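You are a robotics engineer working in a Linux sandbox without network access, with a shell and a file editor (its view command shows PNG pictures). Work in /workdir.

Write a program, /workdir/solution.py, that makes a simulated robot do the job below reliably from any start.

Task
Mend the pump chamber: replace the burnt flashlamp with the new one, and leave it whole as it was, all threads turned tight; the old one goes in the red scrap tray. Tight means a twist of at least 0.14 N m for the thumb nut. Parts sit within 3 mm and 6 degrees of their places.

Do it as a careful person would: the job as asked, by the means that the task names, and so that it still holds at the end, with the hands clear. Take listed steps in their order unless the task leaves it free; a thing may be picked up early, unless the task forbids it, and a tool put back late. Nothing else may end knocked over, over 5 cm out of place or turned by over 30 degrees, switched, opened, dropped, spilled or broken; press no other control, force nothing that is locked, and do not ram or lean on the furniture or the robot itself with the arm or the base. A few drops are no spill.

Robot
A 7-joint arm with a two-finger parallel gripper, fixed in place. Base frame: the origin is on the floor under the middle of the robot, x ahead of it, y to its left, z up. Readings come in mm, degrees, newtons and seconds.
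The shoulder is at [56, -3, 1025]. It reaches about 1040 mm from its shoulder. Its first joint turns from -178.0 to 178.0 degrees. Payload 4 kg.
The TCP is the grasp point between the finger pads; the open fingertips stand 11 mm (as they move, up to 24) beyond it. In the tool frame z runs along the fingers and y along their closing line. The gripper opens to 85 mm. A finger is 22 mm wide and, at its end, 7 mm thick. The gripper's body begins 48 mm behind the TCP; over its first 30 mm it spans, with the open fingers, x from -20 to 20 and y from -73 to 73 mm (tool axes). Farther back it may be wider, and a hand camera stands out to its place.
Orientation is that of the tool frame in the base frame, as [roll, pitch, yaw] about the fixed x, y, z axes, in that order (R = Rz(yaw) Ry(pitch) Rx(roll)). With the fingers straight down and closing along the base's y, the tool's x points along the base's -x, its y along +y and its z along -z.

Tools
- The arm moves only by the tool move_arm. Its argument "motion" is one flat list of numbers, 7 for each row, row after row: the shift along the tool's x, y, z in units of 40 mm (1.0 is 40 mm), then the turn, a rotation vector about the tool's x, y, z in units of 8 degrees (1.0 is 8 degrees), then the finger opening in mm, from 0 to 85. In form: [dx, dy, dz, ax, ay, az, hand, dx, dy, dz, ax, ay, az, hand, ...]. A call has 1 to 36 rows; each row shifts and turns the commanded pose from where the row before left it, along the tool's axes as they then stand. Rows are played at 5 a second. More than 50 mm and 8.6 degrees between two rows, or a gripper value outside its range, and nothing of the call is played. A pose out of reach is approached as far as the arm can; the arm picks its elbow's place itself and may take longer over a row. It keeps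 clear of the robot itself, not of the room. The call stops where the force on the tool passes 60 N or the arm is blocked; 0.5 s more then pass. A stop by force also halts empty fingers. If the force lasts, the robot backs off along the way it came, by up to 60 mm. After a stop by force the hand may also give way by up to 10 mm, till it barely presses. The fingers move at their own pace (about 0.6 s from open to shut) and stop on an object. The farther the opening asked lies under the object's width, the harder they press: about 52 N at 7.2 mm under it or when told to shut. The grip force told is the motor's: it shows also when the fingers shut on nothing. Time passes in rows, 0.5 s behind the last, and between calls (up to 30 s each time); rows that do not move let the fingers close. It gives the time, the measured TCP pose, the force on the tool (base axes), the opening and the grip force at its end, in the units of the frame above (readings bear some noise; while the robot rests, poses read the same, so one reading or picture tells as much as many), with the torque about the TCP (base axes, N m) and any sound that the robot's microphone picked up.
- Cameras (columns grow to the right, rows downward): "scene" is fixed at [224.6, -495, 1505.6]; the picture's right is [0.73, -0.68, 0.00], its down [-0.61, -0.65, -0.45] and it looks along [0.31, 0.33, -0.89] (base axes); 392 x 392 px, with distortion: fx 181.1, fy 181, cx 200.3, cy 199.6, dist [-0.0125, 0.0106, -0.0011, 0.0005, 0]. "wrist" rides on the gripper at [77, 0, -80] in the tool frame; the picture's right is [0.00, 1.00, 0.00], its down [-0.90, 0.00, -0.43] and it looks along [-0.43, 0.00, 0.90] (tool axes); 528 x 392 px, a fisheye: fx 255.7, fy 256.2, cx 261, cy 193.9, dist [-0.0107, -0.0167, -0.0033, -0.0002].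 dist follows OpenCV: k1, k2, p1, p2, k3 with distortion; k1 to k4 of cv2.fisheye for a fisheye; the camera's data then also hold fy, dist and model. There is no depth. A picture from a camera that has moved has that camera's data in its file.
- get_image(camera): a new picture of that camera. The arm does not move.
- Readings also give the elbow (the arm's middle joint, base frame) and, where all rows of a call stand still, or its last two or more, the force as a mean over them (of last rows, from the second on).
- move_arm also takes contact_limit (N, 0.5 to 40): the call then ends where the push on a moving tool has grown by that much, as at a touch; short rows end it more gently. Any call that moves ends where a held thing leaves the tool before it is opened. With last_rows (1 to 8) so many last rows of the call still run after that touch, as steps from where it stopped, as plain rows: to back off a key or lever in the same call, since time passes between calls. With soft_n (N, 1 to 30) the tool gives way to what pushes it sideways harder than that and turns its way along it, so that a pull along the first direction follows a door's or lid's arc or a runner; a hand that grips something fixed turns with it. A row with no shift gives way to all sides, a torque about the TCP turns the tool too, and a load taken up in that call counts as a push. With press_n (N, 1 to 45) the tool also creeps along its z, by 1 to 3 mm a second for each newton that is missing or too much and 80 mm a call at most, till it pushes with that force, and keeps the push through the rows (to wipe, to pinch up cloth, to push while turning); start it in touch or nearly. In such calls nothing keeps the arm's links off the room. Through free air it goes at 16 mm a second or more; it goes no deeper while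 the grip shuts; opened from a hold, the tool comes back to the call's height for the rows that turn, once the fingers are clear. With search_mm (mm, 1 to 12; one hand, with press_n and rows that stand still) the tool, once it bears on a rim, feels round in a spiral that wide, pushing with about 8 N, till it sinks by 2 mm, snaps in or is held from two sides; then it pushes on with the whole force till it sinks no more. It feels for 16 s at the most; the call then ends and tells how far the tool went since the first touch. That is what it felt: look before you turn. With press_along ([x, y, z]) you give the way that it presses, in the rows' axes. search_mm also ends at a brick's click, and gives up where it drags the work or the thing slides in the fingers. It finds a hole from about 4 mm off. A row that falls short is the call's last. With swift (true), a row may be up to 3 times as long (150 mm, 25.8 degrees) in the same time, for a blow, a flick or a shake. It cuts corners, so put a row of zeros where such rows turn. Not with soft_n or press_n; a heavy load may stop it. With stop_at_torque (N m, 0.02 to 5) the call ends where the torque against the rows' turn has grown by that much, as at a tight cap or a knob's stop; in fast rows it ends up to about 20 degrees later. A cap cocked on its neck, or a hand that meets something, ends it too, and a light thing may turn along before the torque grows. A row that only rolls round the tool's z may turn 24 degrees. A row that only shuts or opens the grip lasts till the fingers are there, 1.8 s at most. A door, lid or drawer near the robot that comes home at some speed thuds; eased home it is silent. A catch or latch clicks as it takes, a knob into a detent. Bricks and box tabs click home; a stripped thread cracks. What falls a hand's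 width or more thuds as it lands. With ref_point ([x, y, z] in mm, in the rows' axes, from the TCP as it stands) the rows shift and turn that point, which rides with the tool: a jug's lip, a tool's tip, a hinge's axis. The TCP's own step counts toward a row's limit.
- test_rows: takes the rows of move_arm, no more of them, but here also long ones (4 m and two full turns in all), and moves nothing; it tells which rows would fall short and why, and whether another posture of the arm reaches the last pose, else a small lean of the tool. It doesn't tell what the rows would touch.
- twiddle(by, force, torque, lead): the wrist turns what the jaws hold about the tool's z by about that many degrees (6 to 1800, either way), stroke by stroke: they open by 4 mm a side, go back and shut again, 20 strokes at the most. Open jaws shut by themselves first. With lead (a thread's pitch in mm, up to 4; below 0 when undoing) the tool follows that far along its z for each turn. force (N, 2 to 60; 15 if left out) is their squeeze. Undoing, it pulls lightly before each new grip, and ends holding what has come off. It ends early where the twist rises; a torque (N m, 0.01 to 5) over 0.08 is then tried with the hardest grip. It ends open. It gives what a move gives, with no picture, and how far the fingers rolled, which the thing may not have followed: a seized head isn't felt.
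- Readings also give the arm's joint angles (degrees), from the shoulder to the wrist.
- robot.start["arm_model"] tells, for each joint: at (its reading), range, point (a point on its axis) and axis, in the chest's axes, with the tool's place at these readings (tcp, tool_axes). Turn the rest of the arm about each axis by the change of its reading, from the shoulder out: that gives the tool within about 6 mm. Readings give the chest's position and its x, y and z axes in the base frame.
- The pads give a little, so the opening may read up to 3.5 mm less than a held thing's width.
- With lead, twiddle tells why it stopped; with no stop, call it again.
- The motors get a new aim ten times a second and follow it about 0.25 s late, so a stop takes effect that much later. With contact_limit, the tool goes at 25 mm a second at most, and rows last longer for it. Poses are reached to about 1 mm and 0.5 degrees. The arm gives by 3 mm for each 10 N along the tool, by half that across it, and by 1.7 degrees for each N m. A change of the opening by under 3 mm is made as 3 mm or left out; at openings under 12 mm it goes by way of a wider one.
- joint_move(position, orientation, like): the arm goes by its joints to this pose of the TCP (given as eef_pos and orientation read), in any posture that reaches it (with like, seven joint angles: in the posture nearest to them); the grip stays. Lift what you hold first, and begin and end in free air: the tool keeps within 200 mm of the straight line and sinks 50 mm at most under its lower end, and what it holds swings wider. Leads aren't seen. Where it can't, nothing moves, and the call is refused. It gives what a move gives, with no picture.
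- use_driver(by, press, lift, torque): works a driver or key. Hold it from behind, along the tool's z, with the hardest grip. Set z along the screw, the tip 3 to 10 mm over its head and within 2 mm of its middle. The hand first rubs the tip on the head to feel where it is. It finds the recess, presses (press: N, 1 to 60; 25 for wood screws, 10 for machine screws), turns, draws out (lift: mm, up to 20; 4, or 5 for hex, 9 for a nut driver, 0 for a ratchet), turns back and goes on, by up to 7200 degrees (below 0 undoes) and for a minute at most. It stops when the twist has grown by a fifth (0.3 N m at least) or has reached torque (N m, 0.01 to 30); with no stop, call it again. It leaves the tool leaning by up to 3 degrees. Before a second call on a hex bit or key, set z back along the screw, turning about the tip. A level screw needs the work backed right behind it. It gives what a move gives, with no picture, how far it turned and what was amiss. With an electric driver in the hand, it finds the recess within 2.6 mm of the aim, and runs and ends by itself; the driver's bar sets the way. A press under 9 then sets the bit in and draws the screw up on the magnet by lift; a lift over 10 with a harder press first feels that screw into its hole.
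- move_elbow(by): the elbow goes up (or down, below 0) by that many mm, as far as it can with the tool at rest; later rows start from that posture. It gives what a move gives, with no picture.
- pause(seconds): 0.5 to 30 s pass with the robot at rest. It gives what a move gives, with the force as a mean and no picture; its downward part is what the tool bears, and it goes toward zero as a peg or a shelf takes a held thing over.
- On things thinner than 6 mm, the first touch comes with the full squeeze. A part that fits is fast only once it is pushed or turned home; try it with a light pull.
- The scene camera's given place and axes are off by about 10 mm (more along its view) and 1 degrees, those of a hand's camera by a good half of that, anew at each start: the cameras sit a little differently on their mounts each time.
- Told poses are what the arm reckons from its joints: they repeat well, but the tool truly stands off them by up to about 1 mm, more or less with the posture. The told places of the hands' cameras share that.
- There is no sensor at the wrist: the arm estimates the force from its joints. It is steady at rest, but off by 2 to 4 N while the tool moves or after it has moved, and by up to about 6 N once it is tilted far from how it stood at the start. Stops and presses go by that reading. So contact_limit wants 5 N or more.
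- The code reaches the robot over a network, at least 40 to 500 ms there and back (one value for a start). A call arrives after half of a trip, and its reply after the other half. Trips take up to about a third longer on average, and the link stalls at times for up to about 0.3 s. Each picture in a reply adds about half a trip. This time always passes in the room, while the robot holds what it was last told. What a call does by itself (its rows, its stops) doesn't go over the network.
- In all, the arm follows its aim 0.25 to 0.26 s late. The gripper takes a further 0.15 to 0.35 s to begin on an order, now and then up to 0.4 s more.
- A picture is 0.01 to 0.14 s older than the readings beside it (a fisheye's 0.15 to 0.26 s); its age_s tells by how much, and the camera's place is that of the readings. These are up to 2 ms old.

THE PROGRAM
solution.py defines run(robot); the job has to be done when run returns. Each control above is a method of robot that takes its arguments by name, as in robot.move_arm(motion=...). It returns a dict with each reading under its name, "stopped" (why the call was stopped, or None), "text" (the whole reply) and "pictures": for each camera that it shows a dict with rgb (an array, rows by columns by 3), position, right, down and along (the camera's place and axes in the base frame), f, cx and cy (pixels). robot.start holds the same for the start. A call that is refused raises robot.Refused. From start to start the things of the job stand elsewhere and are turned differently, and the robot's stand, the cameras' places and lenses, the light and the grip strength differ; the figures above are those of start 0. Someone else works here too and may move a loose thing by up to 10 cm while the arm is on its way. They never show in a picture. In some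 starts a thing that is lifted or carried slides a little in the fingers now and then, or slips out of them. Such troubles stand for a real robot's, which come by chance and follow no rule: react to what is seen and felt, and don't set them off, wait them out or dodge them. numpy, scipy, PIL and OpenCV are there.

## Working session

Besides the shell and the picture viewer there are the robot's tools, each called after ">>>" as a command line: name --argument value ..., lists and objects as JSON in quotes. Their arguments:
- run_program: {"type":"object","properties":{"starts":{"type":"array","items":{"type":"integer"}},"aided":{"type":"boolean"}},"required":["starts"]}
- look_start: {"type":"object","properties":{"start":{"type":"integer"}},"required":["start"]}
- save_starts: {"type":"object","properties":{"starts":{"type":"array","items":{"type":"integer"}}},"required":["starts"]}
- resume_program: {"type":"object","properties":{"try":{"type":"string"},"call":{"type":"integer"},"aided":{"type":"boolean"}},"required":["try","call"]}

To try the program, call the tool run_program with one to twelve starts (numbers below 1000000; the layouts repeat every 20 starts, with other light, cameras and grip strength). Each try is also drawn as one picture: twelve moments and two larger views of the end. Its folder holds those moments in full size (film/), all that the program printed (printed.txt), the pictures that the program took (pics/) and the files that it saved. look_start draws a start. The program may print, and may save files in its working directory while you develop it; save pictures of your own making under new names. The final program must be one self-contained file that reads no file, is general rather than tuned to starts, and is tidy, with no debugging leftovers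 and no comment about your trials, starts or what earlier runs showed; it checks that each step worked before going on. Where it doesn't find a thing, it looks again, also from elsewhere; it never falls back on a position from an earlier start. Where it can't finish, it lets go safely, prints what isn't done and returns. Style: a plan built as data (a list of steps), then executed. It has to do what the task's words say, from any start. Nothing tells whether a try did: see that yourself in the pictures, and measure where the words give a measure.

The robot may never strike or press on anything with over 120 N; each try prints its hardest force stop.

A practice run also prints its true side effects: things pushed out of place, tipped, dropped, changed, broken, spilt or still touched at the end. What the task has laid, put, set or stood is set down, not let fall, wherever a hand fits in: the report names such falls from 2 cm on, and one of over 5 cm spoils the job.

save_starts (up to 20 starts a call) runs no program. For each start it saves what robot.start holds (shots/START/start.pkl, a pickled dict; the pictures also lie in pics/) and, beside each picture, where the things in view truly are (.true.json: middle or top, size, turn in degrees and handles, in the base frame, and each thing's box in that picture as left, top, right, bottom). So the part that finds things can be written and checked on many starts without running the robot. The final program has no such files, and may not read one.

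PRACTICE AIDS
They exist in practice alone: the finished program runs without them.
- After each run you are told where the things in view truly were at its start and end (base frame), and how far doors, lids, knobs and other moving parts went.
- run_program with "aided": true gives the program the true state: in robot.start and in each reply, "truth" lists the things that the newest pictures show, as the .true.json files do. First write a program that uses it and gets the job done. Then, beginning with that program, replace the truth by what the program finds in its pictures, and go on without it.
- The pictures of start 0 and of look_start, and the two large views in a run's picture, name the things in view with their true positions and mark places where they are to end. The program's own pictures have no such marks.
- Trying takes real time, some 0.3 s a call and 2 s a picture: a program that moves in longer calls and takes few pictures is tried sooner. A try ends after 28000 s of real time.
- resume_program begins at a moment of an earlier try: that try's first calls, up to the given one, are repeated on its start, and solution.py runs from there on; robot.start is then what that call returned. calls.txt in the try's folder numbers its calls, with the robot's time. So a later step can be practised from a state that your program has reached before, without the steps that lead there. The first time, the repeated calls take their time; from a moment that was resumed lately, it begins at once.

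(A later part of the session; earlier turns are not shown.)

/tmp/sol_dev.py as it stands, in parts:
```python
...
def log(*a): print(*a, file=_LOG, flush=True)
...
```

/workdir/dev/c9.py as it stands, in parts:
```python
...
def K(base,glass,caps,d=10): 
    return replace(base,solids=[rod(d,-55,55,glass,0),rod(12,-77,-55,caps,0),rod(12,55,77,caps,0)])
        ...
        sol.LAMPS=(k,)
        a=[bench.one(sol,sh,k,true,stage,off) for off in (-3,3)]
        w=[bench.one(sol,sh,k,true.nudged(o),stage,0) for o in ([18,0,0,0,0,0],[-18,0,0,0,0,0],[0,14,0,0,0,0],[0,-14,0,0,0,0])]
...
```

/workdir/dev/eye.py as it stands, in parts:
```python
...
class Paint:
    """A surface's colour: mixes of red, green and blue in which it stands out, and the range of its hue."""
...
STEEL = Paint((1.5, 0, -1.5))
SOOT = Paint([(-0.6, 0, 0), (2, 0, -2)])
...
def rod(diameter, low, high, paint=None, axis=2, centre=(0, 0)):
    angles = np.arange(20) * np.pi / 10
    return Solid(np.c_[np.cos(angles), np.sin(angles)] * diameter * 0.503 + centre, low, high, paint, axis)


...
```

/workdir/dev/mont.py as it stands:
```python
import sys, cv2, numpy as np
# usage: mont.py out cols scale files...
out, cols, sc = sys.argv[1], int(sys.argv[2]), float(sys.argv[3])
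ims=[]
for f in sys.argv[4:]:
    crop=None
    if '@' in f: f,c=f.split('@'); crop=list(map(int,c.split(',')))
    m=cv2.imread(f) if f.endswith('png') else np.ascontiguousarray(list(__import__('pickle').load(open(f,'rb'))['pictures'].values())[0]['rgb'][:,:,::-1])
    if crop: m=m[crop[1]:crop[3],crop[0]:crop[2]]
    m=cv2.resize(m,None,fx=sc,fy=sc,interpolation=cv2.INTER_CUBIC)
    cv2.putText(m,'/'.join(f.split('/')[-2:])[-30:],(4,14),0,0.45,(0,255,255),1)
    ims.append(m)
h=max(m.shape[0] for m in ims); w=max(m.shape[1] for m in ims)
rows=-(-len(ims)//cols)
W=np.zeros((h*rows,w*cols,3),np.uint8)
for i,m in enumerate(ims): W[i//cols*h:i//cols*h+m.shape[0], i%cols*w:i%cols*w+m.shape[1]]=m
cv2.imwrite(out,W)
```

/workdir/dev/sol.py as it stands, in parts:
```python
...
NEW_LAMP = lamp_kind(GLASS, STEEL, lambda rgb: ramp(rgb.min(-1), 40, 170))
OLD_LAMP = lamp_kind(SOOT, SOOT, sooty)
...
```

```bash
cd /workdir/dev; python - <<'EOF'
s=open('c9.py').read()
a=s.index("def K("); b=s.index("R={}")
s=s[:a]+'''def K(base,glass,caps,end=77,d=10): 
    return replace(base,solids=[rod(d,-55,55,glass,0),rod(12,-end,-55,caps,0),rod(12,55,end,caps,0)])
G2=Paint([(-1.7,0,1.7),(-1.4,0.1,1.6)])
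ST=lambda k:Paint([(1.5,0,-1.5),(0,k,0),(0,-k,0)])
ST1=Paint([(1.5,0,-1.5),(0,0.25,0)])
SC=lambda k:Paint([(-0.6,0,0),(2,0,-2),(k,0,0)])
V={'newlamp':{'now':NEW_LAMP,'G2':K(NEW_LAMP,G2,STEEL),'G2 76.3':K(NEW_LAMP,G2,STEEL,76.3),'ST.25':K(NEW_LAMP,G2,ST(.25),76.5),'ST1':K(NEW_LAMP,G2,ST1,76.5),'ST.25 77':K(NEW_LAMP,G2,ST(.25))},
   'burntlamp':{'now':OLD_LAMP,'SC1':K(OLD_LAMP,SOOT,SC(1)),'SC1.5':K(OLD_LAMP,SOOT,SC(1.5)),'SC1 76.5':K(OLD_LAMP,SOOT,SC(1),76.5)}}
'''+s[b:]
s=s.replace("for off in (-3,3)]","for off in np.array((-1,1))*(1.5 if stage=='pick_up' else 3)]")
open('c9.py','w').write(s)
EOF
(timeout 570 python c9.py newlamp > /tmp/b1.txt & timeout 570 python c9.py burnt > /tmp/b2.txt; wait); cat /tmp/b1.txt; echo; cat /tmp/b2.txt
```

```text
away     confirm    G2      n 87 share med 0.69 p10 0.42 min 0.24 | |x| max 1.6 spread med 0.0 max 1.4 | false p90 0.18 max 0.32
away     confirm    G2 76.3 n 87 share med 0.59 p10 0.41 min 0.00 | |x| max 3.0 spread med 0.0 max 4.0 | false p90 0.19 max 0.31
away     confirm    ST.25   n 87 share med 0.81 p10 0.50 min 0.00 | |x| max 2.1 spread med 0.0 max 3.3 | false p90 0.42 max 0.52
away     confirm    ST.25 77 n 87 share med 0.70 p10 0.49 min 0.27 | |x| max 2.5 spread med 0.1 max 3.6 | false p90 0.43 max 0.52
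away     confirm    ST1     n 87 share med 0.81 p10 0.47 min 0.00 | |x| max 2.1 spread med 0.0 max 3.3 | false p90 0.31 max 0.40
away     confirm    now     n 87 share med 0.69 p10 0.42 min 0.24 | |x| max 1.6 spread med 0.0 max 1.4 | false p90 0.18 max 0.32
away     pick_up    G2      n 27 share med 0.60 p10 0.39 min 0.34 | |x| max 1.6 spread med 0.1 max 0.3 | false p90 0.10 max 0.11
away     pick_up    G2 76.3 n 27 share med 0.60 p10 0.39 min 0.33 | |x| max 2.0 spread med 0.1 max 1.1 | false p90 0.11 max 0.11
away     pick_up    ST.25   n 27 share med 0.67 p10 0.49 min 0.23 | |x| max 2.1 spread med 0.1 max 2.9 | false p90 0.14 max 0.16
away     pick_up    ST.25 77 n 27 share med 0.54 p10 0.41 min 0.23 | |x| max 1.8 spread med 0.4 max 3.4 | false p90 0.14 max 0.17
away     pick_up    ST1     n 27 share med 0.74 p10 0.47 min 0.23 | |x| max 2.1 spread med 0.1 max 2.9 | false p90 0.11 max 0.11
away     pick_up    now     n 27 share med 0.60 p10 0.39 min 0.34 | |x| max 1.6 spread med 0.1 max 0.3 | false p90 0.10 max 0.11
chamber  check_load G2      n 26 share med 0.51 p10 0.39 min 0.35 | |x| max 3.2 spread med 0.1 max 2.9 | false p90 0.32 max 0.40
chamber  check_load G2 76.3 n 26 share med 0.52 p10 0.40 min 0.32 | |x| max 3.9 spread med 0.1 max 3.6 | false p90 0.27 max 0.40
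chamber  check_load ST.25   n 26 share med 0.68 p10 0.50 min 0.16 | |x| max 3.8 spread med 0.1 max 3.5 | false p90 0.53 max 0.57
chamber  check_load ST.25 77 n 26 share med 0.62 p10 0.53 min 0.35 | |x| max 3.3 spread med 0.1 max 3.2 | false p90 0.51 max 0.57
chamber  check_load ST1     n 26 share med 0.58 p10 0.44 min 0.38 | |x| max 1.9 spread med 0.1 max 0.5 | false p90 0.51 max 0.55
chamber  check_load now     n 26 share med 0.43 p10 0.31 min 0.24 | |x| max 3.2 spread med 0.1 max 3.0 | false p90 0.30 max 0.39
chamber  is_seated  G2      n 25 share med 0.66 p10 0.47 min 0.25 | |x| max 2.0 spread med 0.4 max 1.7 | false p90 0.23 max 0.27
chamber  is_seated  G2 76.3 n 25 share med 0.52 p10 0.38 min 0.16 | |x| max 2.0 spread med 0.9 max 2.1 | false p90 0.27 max 0.35
chamber  is_seated  ST.25   n 25 share med 0.69 p10 0.57 min 0.45 | |x| max 2.8 spread med 0.4 max 1.8 | false p90 0.40 max 0.50
chamber  is_seated  ST.25 77 n 25 share med 0.74 p10 0.63 min 0.57 | |x| max 2.3 spread med 0.3 max 0.9 | false p90 0.41 max 0.50
chamber  is_seated  ST1     n 25 share med 0.61 p10 0.48 min 0.06 | |x| max 1.8 spread med 0.9 max 3.1 | false p90 0.41 max 0.49
chamber  is_seated  now     n 25 share med 0.54 p10 0.47 min 0.20 | |x| max 2.0 spread med 0.4 max 1.7 | false p90 0.23 max 0.29

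away     check_load SC1     n 19 share med 0.67 p10 0.51 min 0.36 | |x| max 1.6 spread med 0.1 max 0.8 | false p90 0.54 max 0.55
away     check_load SC1 76.5 n 19 share med 0.81 p10 0.75 min 0.65 | |x| max 2.1 spread med 0.1 max 0.1 | false p90 0.53 max 0.54
away     check_load SC1.5   n 19 share med 0.67 p10 0.51 min 0.36 | |x| max 1.6 spread med 0.1 max 0.8 | false p90 0.54 max 0.56
away     check_load now     n 19 share med 0.77 p10 0.69 min 0.50 | |x| max 1.8 spread med 0.1 max 2.9 | false p90 0.55 max 0.56
away     confirm    SC1     n 20 share med 0.66 p10 0.61 min 0.60 | |x| max 1.2 spread med 0.0 max 0.0 | false p90 0.55 max 0.66
away     confirm    SC1 76.5 n 20 share med 0.77 p10 0.70 min 0.65 | |x| max 1.7 spread med 0.0 max 0.1 | false p90 0.55 max 0.65
away     confirm    SC1.5   n 20 share med 0.66 p10 0.60 min 0.56 | |x| max 1.2 spread med 0.0 max 0.1 | false p90 0.53 max 0.66
away     confirm    now     n 20 share med 0.79 p10 0.71 min 0.65 | |x| max 1.2 spread med 0.0 max 0.1 | false p90 0.63 max 0.70
chamber  confirm    SC1     n 84 share med 0.73 p10 0.22 min 0.14 | |x| max 4.8 spread med 0.0 max 5.3 | false p90 0.57 max 0.62
chamber  confirm    SC1 76.5 n 84 share med 0.57 p10 0.16 min 0.06 | |x| max 4.1 spread med 1.0 max 5.3 | false p90 0.55 max 0.62
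chamber  confirm    SC1.5   n 84 share med 0.67 p10 0.23 min 0.09 | |x| max 4.8 spread med 0.9 max 5.9 | false p90 0.55 max 0.62
chamber  confirm    now     n 84 share med 0.80 p10 0.15 min 0.07 | |x| max 4.3 spread med 0.0 max 7.5 | false p90 0.30 max 0.57
chamber  pick_up    SC1     n 28 share med 0.69 p10 0.26 min 0.19 | |x| max 2.5 spread med 0.1 max 4.0 | false p90 0.35 max 0.39
chamber  pick_up    SC1 76.5 n 28 share med 0.55 p10 0.13 min 0.06 | |x| max 3.0 spread med 1.1 max 5.1 | false p90 0.37 max 0.39
chamber  pick_up    SC1.5   n 28 share med 0.66 p10 0.34 min 0.25 | |x| max 2.5 spread med 0.4 max 4.0 | false p90 0.37 max 0.40
chamber  pick_up    now     n 28 share med 0.63 p10 0.15 min 0.09 | |x| max 2.5 spread med 0.0 max 4.0 | false p90 0.34 max 0.41
```

```bash
cd /workdir/dev; python - <<'EOF'
s=open('c9.py').read()
a=s.index("def K("); b=s.index("R={}")
s=s[:a]+'''def K(base,glass,caps,hide=70): 
    return replace(base,solids=[rod(10,-55,55,glass,0),rod(12,-77,-55,caps,0),rod(12,55,77,caps,0)]+[rod(20,*sorted((s*hide,s*80)),None,0) for s in (-1,1)])
G2=Paint([(-1.7,0,1.7),(-1.4,0.1,1.6)])
ST2=Paint([(1.5,0,-1.5),(1.2,-0.1,-1.4)])
S2=Paint([(-1,0,0),(2,0,-2)])
SC=lambda k:Paint([(-0.6,0,0),(2,0,-2),(k,0,0)])
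V={'newlamp':{'G2':K(NEW_LAMP,G2,STEEL),'ST2':K(NEW_LAMP,G2,ST2),'ST2 60':K(NEW_LAMP,G2,ST2,60)},
   'burntlamp':{'SC1':K(OLD_LAMP,S2,SC(1)),'SC1.5':K(OLD_LAMP,S2,SC(1.5)),'b1.5 60':K(OLD_LAMP,S2,Paint((0.5,0.5,0.5)),60)}}
'''+s[b:]
open('c9.py','w').write(s)
EOF
(timeout 570 python c9.py newlamp > /tmp/b1.txt & timeout 570 python c9.py burnt > /tmp/b2.txt; wait); cat /tmp/b1.txt; echo; cat /tmp/b2.txt
```

```text
away     confirm    G2      n 87 share med 0.85 p10 0.62 min 0.00 | |x| max 3.0 spread med 0.0 max 4.1 | false p90 0.35 max 0.51
away     confirm    ST2     n 87 share med 0.83 p10 0.73 min 0.00 | |x| max 3.0 spread med 0.0 max 3.9 | false p90 0.59 max 0.64
away     confirm    ST2 60  n 87 share med 0.84 p10 0.72 min 0.00 | |x| max 3.0 spread med 0.0 max 3.9 | false p90 0.61 max 0.72
away     pick_up    G2      n 27 share med 0.85 p10 0.62 min 0.00 | |x| max 1.6 spread med 0.1 max 2.5 | false p90 0.07 max 0.08
away     pick_up    ST2     n 27 share med 0.83 p10 0.72 min 0.63 | |x| max 1.6 spread med 0.1 max 0.2 | false p90 0.08 max 0.09
away     pick_up    ST2 60  n 27 share med 0.86 p10 0.73 min 0.63 | |x| max 1.6 spread med 0.1 max 0.2 | false p90 0.08 max 0.09
chamber  check_load G2      n 26 share med 0.57 p10 0.44 min 0.37 | |x| max 1.7 spread med 0.2 max 0.5 | false p90 0.35 max 0.51
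chamber  check_load ST2     n 26 share med 0.64 p10 0.54 min 0.46 | |x| max 1.7 spread med 0.2 max 0.3 | false p90 0.49 max 0.64
chamber  check_load ST2 60  n 26 share med 0.63 p10 0.51 min 0.39 | |x| max 1.7 spread med 0.2 max 0.3 | false p90 0.51 max 0.66
chamber  is_seated  G2      n 25 share med 0.67 p10 0.42 min 0.08 | |x| max 1.9 spread med 0.9 max 3.4 | false p90 0.33 max 0.52
chamber  is_seated  ST2     n 25 share med 0.72 p10 0.61 min 0.22 | |x| max 1.7 spread med 0.7 max 2.4 | false p90 0.45 max 0.55
chamber  is_seated  ST2 60  n 25 share med 0.72 p10 0.61 min 0.22 | |x| max 1.6 spread med 0.7 max 2.1 | false p90 0.46 max 0.62

away     check_load SC1     n 19 share med 0.76 p10 0.67 min 0.00 | |x| max 2.5 spread med 0.1 max 4.7 | false p90 0.61 max 0.63
away     check_load SC1.5   n 19 share med 0.76 p10 0.67 min 0.00 | |x| max 2.8 spread med 0.1 max 5.3 | false p90 0.61 max 0.63
away     check_load b1.5 60 n 19 share med 0.59 p10 0.49 min 0.15 | |x| max 4.4 spread med 0.2 max 7.0 | false p90 0.63 max 0.66
away     confirm    SC1     n 20 share med 0.57 p10 0.17 min 0.11 | |x| max 2.0 spread med 0.1 max 2.5 | false p90 0.64 max 0.71
away     confirm    SC1.5   n 20 share med 0.66 p10 0.21 min 0.11 | |x| max 2.0 spread med 0.0 max 2.5 | false p90 0.64 max 0.71
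away     confirm    b1.5 60 n 20 share med 0.58 p10 0.08 min 0.00 | |x| max 7.6 spread med 0.0 max 8.9 | false p90 0.70 max 0.72
chamber  confirm    SC1     n 84 share med 0.36 p10 0.25 min 0.16 | |x| max 5.0 spread med 3.4 max 5.8 | false p90 0.64 max 0.76
chamber  confirm    SC1.5   n 84 share med 0.36 p10 0.23 min 0.15 | |x| max 5.0 spread med 3.3 max 6.6 | false p90 0.65 max 0.76
chamber  confirm    b1.5 60 n 84 share med 0.31 p10 0.06 min 0.00 | |x| max 5.0 spread med 2.4 max 7.5 | false p90 0.70 max 0.82
chamber  pick_up    SC1     n 28 share med 0.37 p10 0.23 min 0.14 | |x| max 3.1 spread med 2.6 max 4.3 | false p90 0.38 max 0.43
chamber  pick_up    SC1.5   n 28 share med 0.53 p10 0.22 min 0.14 | |x| max 2.9 spread med 0.9 max 4.3 | false p90 0.40 max 0.55
chamber  pick_up    b1.5 60 n 28 share med 0.53 p10 0.14 min 0.00 | |x| max 2.5 spread med 0.1 max 4.1 | false p90 0.38 max 0.55
```

```bash
cd /workdir/dev; cat > c10.py <<'EOF'
import glob,re,numpy as np
num=lambda s:np.array([float(v) for v in s.split()])
for d in sorted(glob.glob('/workdir/runs/0[12][06-9]_start*/log.txt')):
    L=open(d).read().split('=== STEP ')
    S={b.split('\n')[0]:b for b in L[1:]}
    if 'put_on-newlamp' not in S: continue
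    ch=num(re.findall(r'fit .* at \[(.*?)\]',S['measure_chamber'])[-1])
    def last_confirm(b):
        b=b[:b.index('pick_up')]; m=re.findall(r'confirm.fit share (\S+) .* at \[(.*?)\]',b); return num(m[-1][1]),[x[0][1:] for x in m]
    try:
        lc,rc,bl,hd=[last_confirm(S[k]) for k in ('take_off-leftclip','take_off-rightclip','scrap-burntlamp','take_off-hood')]
    except Exception as e: continue
    seated=re.findall(r'is_seated.fit share (\S+) .* at \[(.*?)\]',S['put_on-newlamp'])
    T=re.findall(r'TOUCH put_on-newlamp h (\S+) off aim .*? off seat (\[.*?\]|-)',S['put_on-newlamp'])
    print(d.split('/')[-2].replace('_start','-').ljust(8),'along: clips %+.1f hood %+.1f burnt %+.1f'%((lc[0][1]+rc[0][1])/2-ch[1],hd[0][1]-ch[1],bl[0][1]-ch[1]),''.join(bl[1]),'| across clips %+.1f burnt %+.1f'%((lc[0][0]+rc[0][0])/2-ch[0],bl[0][0]-ch[0]),'| new',['%+.1f'%(num(s[1])[1]-ch[1]) for s in seated],' '.join(h+o.split()[0].replace('[','@') for h,o in T))
EOF
python c10.py
```

```text
016-61   along: clips +0.0 hood -0.8 burnt -0.3 .98.95.83 | across clips -0.1 burnt -0.2 | new ['-0.4'] -0.6@0.2
016-62   along: clips +0.1 hood -0.5 burnt -1.1 .92.80.73 | across clips +0.0 burnt +0.1 | new ['-1.1'] -0.4@0.2
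016-63   along: clips +0.3 hood -0.4 burnt -1.0 .92.83.67 | across clips -0.4 burnt -0.4 | new ['-0.6'] -0.4@0.1
016-64   along: clips -0.0 hood -0.4 burnt -1.0 .98.87.76 | across clips +0.3 burnt -0.1 | new ['-0.7'] 0.5@0.6
016-66   along: clips +0.2 hood -0.4 burnt -1.0 .84.83.69 | across clips -0.2 burnt -0.3 | new ['-1.1'] 1.9@0.2
016-67   along: clips +0.6 hood -0.5 burnt -0.5 .83.83.65 | across clips +0.3 burnt +0.0 | new ['+0.1'] -0.3@0.4
016-68   along: clips -0.0 hood -0.6 burnt -1.1 .93.87.74 | across clips -0.1 burnt +0.1 | new ['-0.9'] -0.4@0.2
016-71   along: clips -0.3 hood -1.4 burnt -1.6 .93.83.72 | across clips -0.1 burnt -0.2 | new ['-0.7'] 5.3@0.0 3.4@-0.1 3.1@0.5 3.2@-0.1 3.4@0.3 3.1@0.3 1.6@1.0
016-72   along: clips +0.1 hood -0.4 burnt -0.9 .82.80.77 | across clips -0.4 burnt -0.3 | new ['-0.7'] -0.5@-0.1
016-74   along: clips -0.1 hood -0.4 burnt -0.8 .89.83.78 | across clips -0.3 burnt -0.1 | new ['-0.9'] -0.3@0.2
016-79   along: clips -0.1 hood -0.7 burnt -1.0 .91.83.79 | across clips -0.2 burnt -0.2 | new ['-1.1'] 0.1@-0.1
017-120  along: clips +0.3 hood -0.8 burnt -1.0 .99.83.81 | across clips -0.2 burnt +0.1 | new ['-0.9'] 3.8@-0.3 3.9@-0.7 -0.9@0.7
017-121  along: clips -0.1 hood -0.9 burnt -0.2 .84.67.71 | across clips +0.0 burnt -0.3 | new ['-0.6'] 3.8@0.6 -1.1@-0.4
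017-122  along: clips +0.0 hood -0.7 burnt -0.9 .83.74.68 | across clips -0.1 burnt +0.1 | new ['-1.2'] 0.3@-0.3
017-123  along: clips +0.0 hood -0.7 burnt -0.9 .90.81.79 | across clips -0.2 burnt +0.3 | new ['-1.0'] -0.8@0.1
017-124  along: clips +0.1 hood -0.4 burnt -0.8 .75.82.77 | across clips +0.1 burnt +0.0 | new ['-0.5'] 5.5@-0.7 3.6@0.1 3.0@0.3 3.7@-0.7 3.4@-0.2 3.6@-0.1 -1.1@1.0
017-125  along: clips +0.3 hood -0.4 burnt -0.9 .87.85.79 | across clips +0.2 burnt +0.2 | new ['-1.0'] -0.5@-0.1
017-126  along: clips -0.0 hood -0.9 burnt -1.1 .92.85.68 | across clips +0.1 burnt +0.1 | new ['-0.6'] -0.3@0.1
017-127  along: clips +0.1 hood -0.9 burnt -1.1 .90.82.75 | across clips +0.0 burnt +0.2 | new ['-0.1'] -0.4@-0.1
017-66   along: clips +0.5 hood -0.8 burnt -0.9 .80.72.70 | across clips -0.2 burnt -0.1 | new ['-0.7'] -0.4@-0.0
017-72   along: clips -0.1 hood -0.7 burnt -1.1 .84.85.82 | across clips +0.1 burnt +0.1 | new ['-0.5'] 3.6@-0.6 3.5@-0.1 3.4@0.4 3.6@-0.5 3.7@-0.6 3.5@0.5 -1.3@1.7
017-77   along: clips -0.2 hood -0.8 burnt -1.1 .94.93.83 | across clips +0.1 burnt -0.2 | new ['-1.1'] -0.1@-0.1
020-124  along: clips +0.0 hood -0.3 burnt -0.9 .84.81.72 | across clips -0.0 burnt +0.0 | new ['-1.2'] -0.2@-0.1
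020-130  along: clips +0.2 hood -0.8 burnt -1.1 .93.80.75 | across clips +0.0 burnt -0.2 | new ['-0.3'] 0.1@0.0
020-131  along: clips +0.1 hood -1.1 burnt -1.1 .95.80.73 | across clips -0.3 burnt -0.5 | new ['-0.6'] -0.5@0.1
020-150  along: clips +0.1 hood -0.7 burnt -0.8 .87.83.79 | across clips -0.1 burnt -0.3 | new ['-0.3'] 0.2@0.2
020-170  along: clips -0.1 hood -0.5 burnt -0.6 .89.86.77 | across clips +0.2 burnt +0.3 | new ['-1.4'] 3.8@-0.3 2.6@-0.1
```

```bash
cd /workdir; awk '/=== STEP put_on-hood/{f=1} f' runs/020_start150/log.txt | grep -vE "truth \('(laser|long|short|thumb|red|filter|grey|blue|chamber|beam)|weigh|take_stock" | sed 's/stopped in row.*as much as was asked.*/TOUCHED/' | cut -c1-150 | sed -n '8,100p'
```

```text
    reach_for.approach.go.follow 774.0 [395.4 -177.6 976.2] [179.9 -0.1 -90.2] F [-3 -3 1] w 52.4 0.0  
  pic 081_put_on-hood_fetch-reach_for-approach-confirm
  fit reach_for.approach.confirm.fit share 0.79 step [-0.0 0.1 0.2 -0.0 0.0 -0.0] at [394.5 -177.9 920.7] yaw 89.9 
    reach_for.approach.go.follow 776.4 [394.5 -178.4 944.2] [179.9 -0.1 -90.2] F [-1 -0 -0] w 52.4 0.2  
  pic 082_put_on-hood_fetch-reach_for-approach-confirm
  fit reach_for.approach.confirm.fit share 0.66 step [-0.2 -0.2 -0.3 -0.0 0.0 -0.2] at [394.7 -178.1 920.4] yaw 89.6 
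    fetch.reach_for.pick_up.set_fingers 778.0 [394.5 -178.4 944.2] [179.9 -0.1 -90.2] F [-1 -1 0] w 39.9 45.2  
  pic 083_put_on-hood_put_on-fetch-reach_for-pick_up
  fit fetch.reach_for.pick_up.fit share 0.60 step [0.0 -0.3 0.0 -0.0 0.0 0.0] at [394.8 -178.1 920.4] yaw 89.8 
    reach_for.pick_up.go.follow 779.5 [394.9 -177.4 954.7] [179.9 -0.1 -90.1] F [-1 0 -0] w 39.9 46.4  
    put_on.insert.cross_to.follow 780.7 [394.3 -178.2 983.0] [179.8 -0.1 -90.2] F [-1 -0 -2] w 39.9 46.2  
    put_on.insert.cross_to.follow 784.7 [560.2 -12.2 1023.2] [-179.9 -0.2 -90.4] F [-1 -2 2] w 30.4 0.8 stopped in row 18: the held thing left the too
!!! TROUBLE put_on-hood it slipped out of the fingers
    look_from.travel.cross_to.follow 785.8 [561.0 -12.2 1053.6] [-179.8 -0.2 -90.4] F [0 -2 0] w 30.4 0.1  
    look_from.travel.cross_to.follow 787.8 [534.3 -36.0 1079.7] [-179.9 -0.1 -136.3] F [0 -2 -1] w 30.4 0.0  
    views_round.look_from.travel.set_fingers 789.4 [534.4 -36.0 1079.6] [-179.9 -0.1 -136.3] F [0 -1 -2] w 84.7 0.1  
  pic 084_put_on-hood_search-find_loose-views_round-look_from
        truth ('new flashlamp', (561.0, -10.0, 950.0), -90.0, 0)
        truth ('reflector hood', (500.0, -33.0, 921.0), -91.0, 90)
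        truth ('contact clip', (560.0, -77.0, 953.0), -90.0, 0)
        truth ('burnt flashlamp', (432.0, -18.0, 911.0), -91.0, 6)
        truth ('scrap tray', (430.0, -18.0, 912.0), -91.0, 0)
    look_from.travel.cross_to.follow 792.8 [585.1 -37.1 1079.6] [179.9 0.2 -46.3] F [-1 -2 -0] w 84.7 0.0  
  pic 085_put_on-hood_search-find_loose-views_round-look_from
    look_from.travel.cross_to.follow 796.2 [586.1 11.8 1079.5] [180.0 -0.2 43.7] F [-3 -0 -2] w 84.7 0.0  
  pic 086_put_on-hood_search-find_loose-views_round-look_from
    look_from.travel.cross_to.follow 799.6 [536.2 13.9 1080.2] [179.9 0.2 133.3] F [-0 -3 0] w 84.7 0.1  
  pic 087_put_on-hood_search-find_loose-views_round-look_from
    look_from.travel.cross_to.follow 809.0 [471.2 -55.9 1036.3] [180.0 0.0 -139.3] F [-1 -2 1] w 84.7 0.1  
  pic 088_put_on-hood_search-find_loose-views_round-look_from
    look_from.travel.cross_to.follow 812.4 [521.8 -60.8 1055.8] [179.5 0.2 -49.3] F [-1 -1 -1] w 84.7 0.1  
  pic 089_put_on-hood_search-find_loose-views_round-look_from
    look_from.travel.cross_to.follow 815.8 [524.8 -10.3 1056.2] [179.8 -0.2 40.5] F [-1 -3 -1] w 84.7 0.0  
  pic 090_put_on-hood_search-find_loose-views_round-look_from
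    look_from.travel.cross_to.follow 819.2 [474.7 -7.2 1056.6] [179.8 0.1 130.8] F [1 -1 -1] w 84.7 0.1  
  pic 091_put_on-hood_search-find_loose-views_round-look_from
    approach.travel.cross_to.follow 828.0 [500.8 -6.0 1035.1] [-179.6 0.0 89.3] F [-1 -3 -1] w 84.7 0.1  
    reach_for.approach.travel.set_fingers 829.5 [500.8 -6.1 1035.2] [-179.6 0.0 89.3] F [-1 -3 -1] w 55.9 0.0  
    approach.travel.go.follow 830.5 [500.1 -6.7 1023.9] [179.7 0.0 89.3] F [-0 -1 1] w 55.9 0.1  
  pic 092_put_on-hood_fetch-reach_for-approach-confirm
  fit reach_for.approach.confirm.fit share 0.53 step [-0.5 0.4 -0.1 0.0 0.4 -0.0] at [500.1 -35.2 920.4] yaw 89.6 
    reach_for.approach.go.follow 833.1 [500.1 -7.7 988.5] [-179.9 -0.4 89.3] F [0 -2 0] w 55.9 0.0  
  pic 093_put_on-hood_fetch-reach_for-approach-confirm
  fit reach_for.approach.confirm.fit share 0.46 step [0.7 0.3 -0.4 0.0 0.3 -0.0] at [499.7 -34.4 920.7] yaw 89.9 
    reach_for.approach.go.follow 836.1 [501.1 -6.6 945.3] [179.9 0.1 89.8] F [-2 -3 2] w 55.9 0.3  
  pic 094_put_on-hood_fetch-reach_for-approach-confirm
  fit reach_for.approach.confirm.fit share 0.31 step [0.2 0.0 -0.2 -0.0 -1.1 0.0] at [499.5 -34.3 920.7] yaw 88.8 
    reach_for.approach.go.follow 838.2 [500.5 -6.6 989.3] [-179.9 0.1 89.9] F [-1 -2 -1] w 55.9 0.1  
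    look_from.travel.cross_to.follow 839.4 [500.3 -6.5 1036.5] [-179.9 0.1 89.8] F [0 0 -1] w 55.9 0.1  
    look_from.travel.cross_to.follow 846.0 [473.2 -56.7 1036.5] [-179.7 -0.2 -139.1] F [2 -0 0] w 55.9 0.0  
    views_round.look_from.travel.set_fingers 847.2 [473.2 -56.8 1036.4] [-179.7 -0.2 -139.1] F [1 -0 0] w 84.7 0.1  
  pic 095_put_on-hood_search-find_loose-views_round-look_from
    look_from.travel.cross_to.follow 850.6 [522.8 -61.4 1035.9] [-180.0 0.3 -49.4] F [-1 -2 -1] w 84.7 0.0  
  pic 096_put_on-hood_search-find_loose-views_round-look_from
    look_from.travel.cross_to.follow 854.1 [526.4 -11.1 1036.4] [179.6 0.0 40.4] F [-1 -3 0] w 84.7 0.1  
  pic 097_put_on-hood_search-find_loose-views_round-look_from
    look_from.travel.cross_to.follow 857.5 [477.0 -8.0 1036.0] [180.0 -0.4 130.5] F [1 -0 -2] w 84.7 0.1  
  pic 098_put_on-hood_search-find_loose-views_round-look_from
    approach.travel.cross_to.follow 872.7 [499.8 -34.5 1035.9] [-179.9 0.2 -91.0] F [-1 -2 -1] w 84.7 0.1  
    reach_for.approach.travel.set_fingers 873.9 [499.8 -34.5 1035.9] [-179.9 0.2 -90.9] F [-0 -2 -1] w 55.9 0.2  
    approach.travel.go.follow 874.9 [500.0 -34.4 1023.7] [179.8 -0.2 -90.9] F [-3 -2 0] w 55.9 0.0  
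  pic 099_put_on-hood_fetch-reach_for-approach-confirm
  fit reach_for.approach.confirm.fit share 0.69 step [0.3 0.5 -0.0 -0.0 -0.1 0.0] at [500.0 -34.2 920.5] yaw 89.1 
    reach_for.approach.go.follow 877.4 [499.9 -34.5 989.0] [-179.6 -0.2 -90.9] F [-1 -2 2] w 55.9 0.1  
  pic 100_put_on-hood_fetch-reach_for-approach-confirm
  fit reach_for.approach.confirm.fit share 0.47 step [-0.5 0.4 0.2 0.0 0.1 -0.0] at [500.2 -34.8 920.9] yaw 89.2 
    reach_for.approach.go.follow 880.4 [500.9 -34.6 945.0] [-179.6 0.1 -90.9] F [-1 -2 6] w 55.9 0.6  
  pic 101_put_on-hood_fetch-reach_for-approach-confirm
  fit reach_for.approach.confirm.fit share 0.45 step [0.1 0.0 -0.0 -0.0 -0.2 0.0] at [500.1 -34.7 921.0] yaw 89.0 
    fetch.reach_for.pick_up.set_fingers 881.8 [503.7 -34.9 948.0] [-179.3 0.0 -90.3] F [3 -2 6] w 39.9 50.8  
    reach_for.pick_up.go.follow 883.0 [499.9 -35.1 952.2] [179.7 0.1 -90.4] F [0 -2 -3] w 39.9 51.5  
    reach_for.pick_up.go.follow 884.3 [504.1 -34.5 958.5] [-179.1 0.1 -90.5] F [-2 -1 -2] w 39.9 51.1  
    set_aside.set_down.cross_to.follow 887.9 [504.0 -35.1 1000.0] [-179.1 0.1 -90.5] F [1 -1 -4] w 39.9 50.8  
    set_aside.set_down.cross_to.follow 894.8 [510.7 -455.7 957.1] [-180.0 0.0 179.7] F [-1 -2 -0] w 39.9 50.9  
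    set_aside.set_down.go.follow 895.8 [511.4 -456.4 955.4] [-180.0 0.0 179.8] F [0 -1 -0] w 39.9 51.1  
    set_aside.set_down.lower_onto.sink 898.1 [511.6 -457.1 946.7] [-179.6 0.1 179.8] F [0 -2 2] w 39.9 50.8 TOUCHED
  TOUCH put_on-hood h -0.3 off aim [0.8 -0.3] off seat -
    set_aside.set_down.let_go.set_fingers 899.3 [510.9 -456.3 947.0] [180.0 -0.3 179.8] F [-1 -2 -0] w 55.9 0.0  
    set_down.let_go.go.follow 901.1 [511.0 -456.6 996.3] [180.0 -0.2 179.8] F [-3 -2 -1] w 55.9 0.0  
    look_from.travel.cross_to.follow 902.3 [511.1 -456.6 1036.6] [180.0 -0.2 179.8] F [-0 -2 -1] w 55.9 0.1  
    look_from.travel.cross_to.follow 903.5 [476.9 -456.1 1036.1] [-180.0 0.5 179.7] F [-2 -3 0] w 55.9 0.1  
    views_round.look_from.travel.set_fingers 904.8 [476.9 -456.2 1035.9] [-180.0 0.4 179.7] F [-2 -3 -0] w 84.7 0.0  
  pic 102_put_on-hood_search-find_loose-views_round-look_from
        truth ('reflector hood', (512.0, -456.0, 920.0), -180.0, 90)
    look_from.travel.cross_to.follow 908.2 [495.2 -475.5 1035.5] [179.7 0.2 -90.2] F [1 1 0] w 84.7 0.1  
  pic 103_put_on-hood_search-find_loose-views_round-look_from
        truth ('post holder thumbscrew', (795.0, -490.0, 950.0), None, None)
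        truth ('hex key', (770.0, -680.0, 902.0), -20.0, 0)
    look_from.travel.cross_to.follow 911.6 [529.7 -441.2 1036.5] [179.8 0.0 -0.5] F [-1 -1 -1] w 84.7 0.1  
  pic 104_put_on-hood_search-find_loose-views_round-look_from
    look_from.travel.cross_to.follow 915.0 [512.0 -422.4 1036.7] [179.8 0.0 89.8] F [-2 -3 -2] w 84.7 0.1  
  pic 105_put_on-hood_search-find_loose-views_round-look_from
    approach.travel.cross_to.follow 930.0 [457.2 -456.2 1037.8] [-179.9 15.1 179.6] F [-1 -2 -1] w 84.7 0.1  
```

```bash
cd /workdir; awk '/=== STEP put_on-hood/{f=1} f' runs/020_start150/log.txt | grep -vE "truth \('(laser|long|short|thumb|red|filter|grey|blue|chamber|beam|post|hex)|weigh|take_stock|look_from" | sed 's/stopped in row.*as much as was asked.*/TOUCHED/' | cut -c1-140 | awk '/930.0/{f=1} f' | head -52; grep "lamp rest" runs/020_start150/log.txt; python dev/mont.py m.png 3 1 runs/020_start150/{085,094,101,104}_* $(ls runs/020_start150/*.pkl | sed -n '108p;112p')
```

```text
    approach.travel.cross_to.follow 930.0 [457.2 -456.2 1037.8] [-179.9 15.1 179.6] F [-1 -2 -1] w 84.7 0.1  
    approach.travel.cross_to.follow 930.8 [456.8 -456.6 1038.3] [-179.8 15.0 179.7] F [-1 -2 -1] w 84.7 0.0  
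    reach_for.approach.travel.set_fingers 932.0 [457.0 -456.6 1038.5] [-179.8 15.0 179.7] F [-1 -2 -1] w 55.9 0.0  
    approach.travel.go.follow 933.1 [457.0 -456.5 1019.6] [179.9 14.7 -179.9] F [-1 -2 -2] w 55.9 0.0  
  pic 106_put_on-hood_fetch-reach_for-approach-confirm
  fit reach_for.approach.confirm.fit share 0.92 step [-0.7 -0.3 -0.6 -0.0 0.0 -0.0] at [510.9 -457.4 920.4] yaw -0.2 
    reach_for.approach.go.follow 935.5 [465.3 -457.1 986.0] [179.8 15.2 179.7] F [-1 -2 -1] w 55.9 0.1  
  pic 107_put_on-hood_fetch-reach_for-approach-confirm
  fit reach_for.approach.confirm.fit share 0.86 step [0.3 -0.3 0.4 -0.0 0.0 -0.0] at [511.2 -457.1 920.6] yaw -0.2 
    reach_for.approach.go.follow 938.6 [477.0 -457.3 942.3] [-179.9 14.8 179.8] F [-1 -0 -1] w 55.9 0.1  
  pic 108_put_on-hood_fetch-reach_for-approach-confirm
  fit reach_for.approach.confirm.fit share 0.18 step [-0.4 0.4 -0.1 0.0 -0.1 0.0] at [510.8 -457.2 920.2] yaw -0.1 
    reach_for.approach.go.follow 940.6 [465.0 -458.0 987.6] [-179.9 14.8 179.7] F [0 -2 -1] w 55.9 0.0  
    approach.travel.cross_to.follow 969.8 [485.1 -456.8 1038.0] [-179.7 14.9 179.3] F [-2 -2 -0] w 84.7 0.0  
    approach.travel.cross_to.follow 970.6 [485.1 -456.8 1038.4] [-179.7 14.9 179.3] F [-2 -2 -0] w 84.7 0.0  
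    reach_for.approach.travel.set_fingers 971.8 [485.1 -456.8 1038.3] [-179.7 14.9 179.3] F [-2 -2 -0] w 55.9 0.0  
    approach.travel.go.follow 972.8 [485.0 -457.0 1019.9] [-180.0 15.3 179.8] F [-2 -0 0] w 55.9 0.1  
  pic 113_put_on-hood_fetch-reach_for-approach-confirm
  fit reach_for.approach.confirm.fit share 0.99 step [-0.6 -0.3 -0.0 0.0 -0.0 0.0] at [511.1 -457.0 920.4] yaw -0.2 
    reach_for.approach.go.follow 975.2 [493.5 -456.5 986.5] [-179.8 14.8 -179.7] F [-1 -3 0] w 55.9 0.1  
  pic 114_put_on-hood_fetch-reach_for-approach-confirm
  fit reach_for.approach.confirm.fit share 0.95 step [0.1 -0.1 -0.3 -0.0 0.1 -0.0] at [511.2 -457.3 920.5] yaw -0.2 
    reach_for.approach.go.follow 978.3 [504.8 -457.9 941.7] [179.9 15.2 179.7] F [0 -3 1] w 55.9 0.2  
  pic 115_put_on-hood_fetch-reach_for-approach-confirm
  fit reach_for.approach.confirm.fit share 0.81 step [0.3 0.4 0.2 0.0 -0.0 0.0] at [511.5 -457.0 920.1] yaw -0.2 
    fetch.reach_for.pick_up.set_fingers 979.7 [504.8 -457.9 942.2] [179.9 15.2 179.7] F [-0 -2 2] w 39.5 50.4  
    reach_for.pick_up.go.follow 980.9 [505.6 -457.8 951.5] [179.9 15.2 179.7] F [1 -3 -3] w 39.5 51.7  
    set_aside.set_down.cross_to.follow 984.2 [505.0 -458.3 959.6] [179.9 15.2 179.7] F [0 -3 -3] w 39.5 50.8  
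    set_aside.set_down.cross_to.follow 989.6 [448.4 -135.8 977.8] [179.6 -74.5 -90.1] F [2 -4 -5] w 39.5 50.5  
    set_aside.set_down.go.follow 991.3 [447.4 -136.9 962.6] [-179.3 -74.9 -90.7] F [0 -4 -6] w 39.5 50.8  
    set_aside.set_down.lower_onto.sink 993.1 [447.7 -137.0 956.3] [-179.3 -74.9 -90.6] F [-0 -4 -3] w 39.5 51.1 TOUCHED
  TOUCH put_on-hood h 1.5 off aim [-1.6 0.4] off seat -
    set_aside.set_down.let_go.set_fingers 994.4 [447.7 -137.0 956.3] [-179.3 -74.9 -90.7] F [-0 -4 -4] w 55.5 0.1  
    set_down.let_go.go.follow 996.2 [447.0 -88.3 969.3] [-179.3 -74.8 -90.7] F [-0 -3 -4] w 55.5 0.1  
    approach.travel.cross_to.follow 999.7 [447.8 -88.7 1034.2] [-179.3 -74.8 -90.7] F [1 -0 -6] w 55.5 0.1  
    approach.travel.cross_to.follow 1004.9 [447.4 -158.9 1079.0] [179.6 0.1 0.0] F [-0 -2 -2] w 55.5 0.1  
  pic 116_put_on-hood_fetch-reach_for-approach-confirm
        truth ('reflector hood', (449.0, -160.0, 949.0), -64.0, 89)
  fit reach_for.approach.confirm.fit share 0.64 step [-0.1 3.3 -1.3 -0.9 -0.0 0.0] at [449.0 -162.4 948.1] yaw 149.5 
    reach_for.approach.go.follow 1007.5 [448.5 -162.0 1044.9] [-179.9 0.2 0.8] F [-1 -2 1] w 55.5 0.0  
  pic 117_put_on-hood_fetch-reach_for-approach-confirm
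  fit reach_for.approach.confirm.fit share 0.63 step [-0.2 -0.2 -0.3 -0.4 -0.0 0.0] at [449.3 -162.2 948.4] yaw 149.5 
    reach_for.approach.go.follow 1010.5 [449.5 -162.1 998.1] [-179.9 0.3 1.3] F [-1 -3 -1] w 55.5 0.1  
  pic 118_put_on-hood_fetch-reach_for-approach-confirm
  fit reach_for.approach.confirm.fit share 0.47 step [-0.1 -0.1 -0.2 -0.0 -0.0 0.0] at [449.5 -162.1 948.5] yaw 149.5 
    fetch.reach_for.pick_up.set_fingers 1011.9 [449.5 -162.2 998.5] [-179.5 -0.1 1.3] F [-2 -3 -0] w 40.3 51.0  
    reach_for.pick_up.go.follow 1013.1 [449.6 -162.3 1009.3] [-179.5 -0.1 1.3] F [-1 -1 -1] w 39.9 48.6  
    set_aside.set_down.cross_to.follow 1018.5 [447.5 -159.2 1009.1] [180.0 -0.5 -90.0] F [0 -2 2] w 39.9 50.6  
    set_aside.set_down.go.follow 1019.5 [447.7 -159.2 1009.1] [-180.0 -0.4 -90.2] F [-2 -3 8] w 39.9 50.9  
    set_aside.set_down.lower_onto.sink 1020.8 [447.6 -159.1 1009.2] [179.7 0.0 -90.0] F [0 -1 0] w 39.9 50.6 TOUCHED
  TOUCH put_on-hood h 11.1 off aim [-11.1 0.0] off seat -
    set_aside.set_down.go.follow 1022.0 [447.0 -158.1 1021.0] [179.7 -0.1 -90.0] F [-1 -2 -3] w 39.9 51.5  
        truth ('lamp rest', (484.0, -289.0, 914.0), -65.0, 0)
        truth ('lamp rest', (496.0, -324.0, 914.0), -70.0, 0)
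```

View /workdir/m.png

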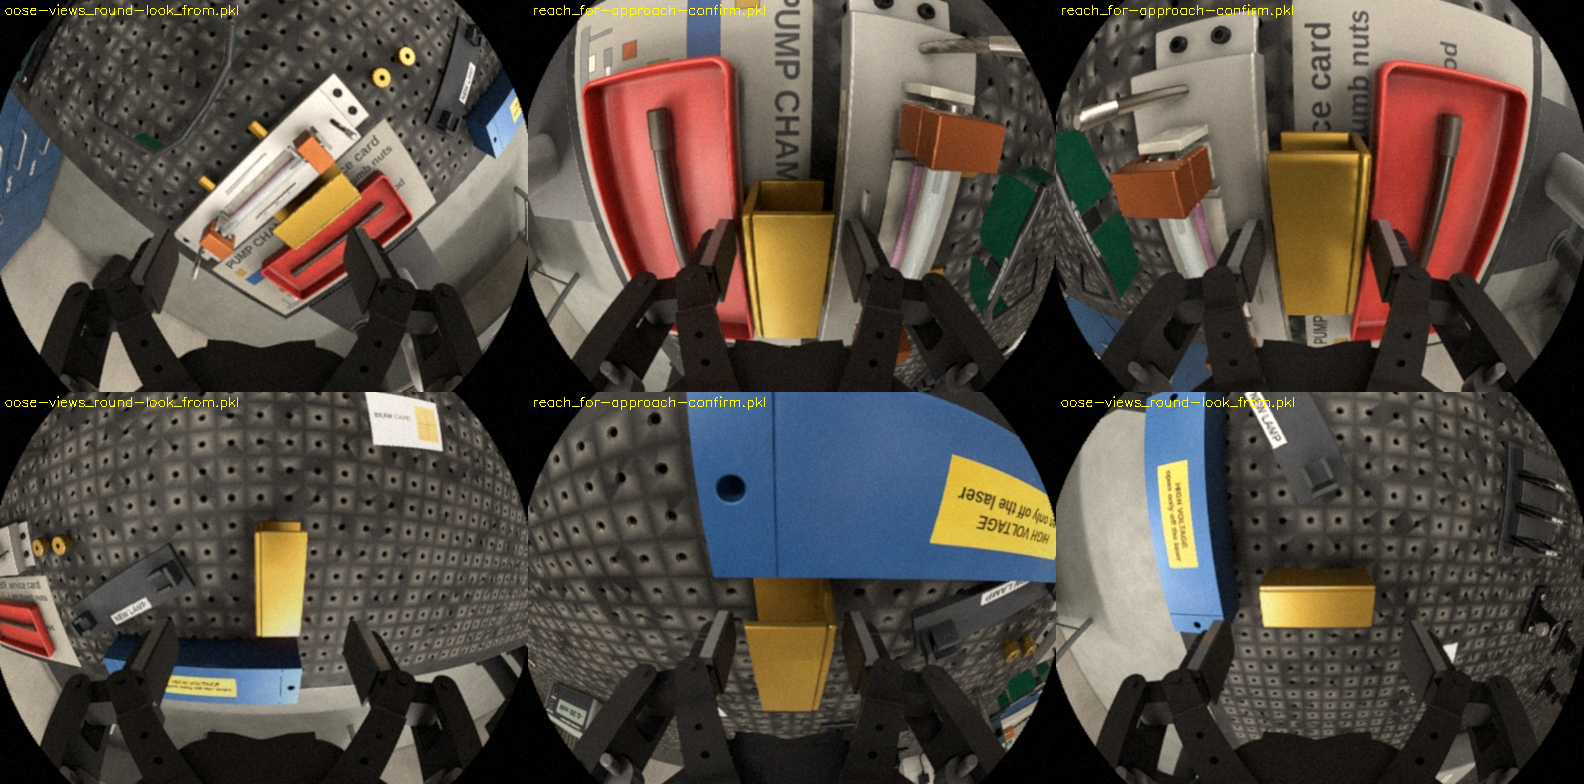

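```bash
cd /workdir; n=$(grep -n "lamp rest', (496" runs/020_start150/log.txt | cut -d: -f1); sed -n "$((n-12)),$((n+1))p" runs/020_start150/log.txt | cut -c1-150; echo; grep -E "twiddle|TROUBLE|STEP .*nut" runs/020_start131/log.txt | cut -c1-330 | sed 's/F \[[^]]*\]//' | tail -22
```

```text
!!! TROUBLE lambda there is no room to turn the hood over
=== STEP put_down_here
    put_down_here.sink 1051.3 [478.1 -423.4 1028.3] [-179.8 -0.3 -0.3] F [-0 -1 1] w 40.7 51.0 stopped in row 9: the force on the tool changed by as m
    put_down_here.let_go.set_fingers 1052.5 [478.8 -423.0 1028.2] [-179.8 -0.3 -0.3] F [0 -2 0] w 56.2 0.0  
    put_down_here.let_go.go.follow 1054.6 [478.6 -423.2 1077.8] [-179.8 -0.3 -0.3] F [-0 -1 -0] w 56.2 0.0  
=== STEP withdraw
    look_from.travel.cross_to.follow 1055.6 [478.5 -423.4 1083.2] [-179.8 -0.3 -0.3] F [0 -2 -0] w 56.2 0.0  
    look_from.travel.cross_to.follow 1060.0 [350.0 -8.4 1148.6] [179.9 -24.9 -1.5] F [-0 -3 0] w 56.2 0.0  
    view_from_above.look_from.travel.set_fingers 1061.4 [350.1 -8.6 1148.6] [179.9 -24.8 -1.6] F [-0 -3 0] w 85.1 0.1  
  pic 119_withdraw_withdraw-view_from_above-look_from
        truth ('reflector hood', (470.0, -438.0, 945.0), -149.0, 146)
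        truth ('chamber cover', (402.0, -372.0, 924.0), -90.0, 0)
        truth ('lamp rest', (496.0, -324.0, 914.0), -70.0, 0)
END

=== STEP take_off-rightnut
    reach_for.pick_up.unscrew.twiddle 133.7 [660.9 -109.4 1001.5] [-179.9 -0.2 159.7]  w 32.3 0.0  ['fingers rolled: -790.0', 'strokes: 5']
    reach_for.pick_up.unscrew.twiddle 203.8 [659.9 -108.9 1003.0] [-179.2 -0.1 159.2]  w 32.3 0.0  ['fingers rolled: -720.0', 'strokes: 5']
    reach_for.pick_up.unscrew.twiddle 270.9 [660.3 -109.7 1009.0] [-180.0 0.6 159.4]  w 21.8 49.7 it has come off its thread and is still held ['fingers rolled: -720.0', 'strokes: 5']
!!! TROUBLE take_off-rightnut it slipped out of the fingers
=== STEP take_off-leftnut
    reach_for.pick_up.unscrew.twiddle 409.4 [660.2 89.0 999.9] [179.8 0.0 -179.9]  w 32.3 0.0  ['fingers rolled: -811.0', 'strokes: 6']
    reach_for.pick_up.unscrew.twiddle 479.9 [659.8 89.1 1001.9] [-179.7 -0.6 179.9]  w 32.3 0.1  ['fingers rolled: -720.0', 'strokes: 5']
    reach_for.pick_up.unscrew.twiddle 547.0 [659.7 88.6 1009.1] [-179.5 0.1 179.8]  w 21.8 49.4 it has come off its thread and is still held ['fingers rolled: -720.0', 'strokes: 5']
!!! TROUBLE take_off-cover it slipped out of the fingers
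=== STEP put_on-leftnut
    put_on.screw_down.twiddle 995.0 [660.0 88.9 1005.5] [-179.2 0.9 -159.9]  w 32.3 0.1  ['fingers rolled: 790.0', 'strokes: 5']
    put_on.screw_down.twiddle 1067.4 [659.8 88.8 1003.6] [-178.9 0.5 -160.0]  w 32.3 0.0  ['fingers rolled: 900.0', 'strokes: 6']
    put_on.screw_down.twiddle 1120.2 [660.3 88.7 1004.0] [179.8 -1.6 -50.8]  w 32.3 0.0 the twist at the wrist rose to the torque asked for ['fingers rolled: 476.0', 'strokes: 5']
    put_on.screw_down.twiddle 1132.0 [660.3 88.7 1004.0] [179.8 -1.6 -52.6]  w 32.3 0.0 the twist at the wrist rose to the torque asked for ['fingers rolled: 1.0', 'strokes: 2']
=== STEP put_on-rightnut
    put_on.screw_down.twiddle 1222.2 [660.1 -109.1 1005.3] [-179.3 -0.6 179.9]  w 32.0 0.1  ['fingers rolled: 810.0', 'strokes: 6']
    put_on.screw_down.twiddle 1281.4 [659.8 -109.2 1004.7] [-179.8 -1.4 179.9]  w 32.3 0.0  ['fingers rolled: 720.0', 'strokes: 5']
    put_on.screw_down.twiddle 1346.3 [660.3 -109.2 1003.0] [179.3 0.8 -43.2]  w 32.3 0.0 the twist at the wrist rose to the torque asked for ['fingers rolled: 630.0', 'strokes: 6']
    put_on.screw_down.twiddle 1357.8 [660.2 -109.3 1002.9] [179.6 0.8 -45.2]  w 32.3 0.1 the twist at the wrist rose to the torque asked for ['fingers rolled: 1.0', 'strokes: 2']
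```

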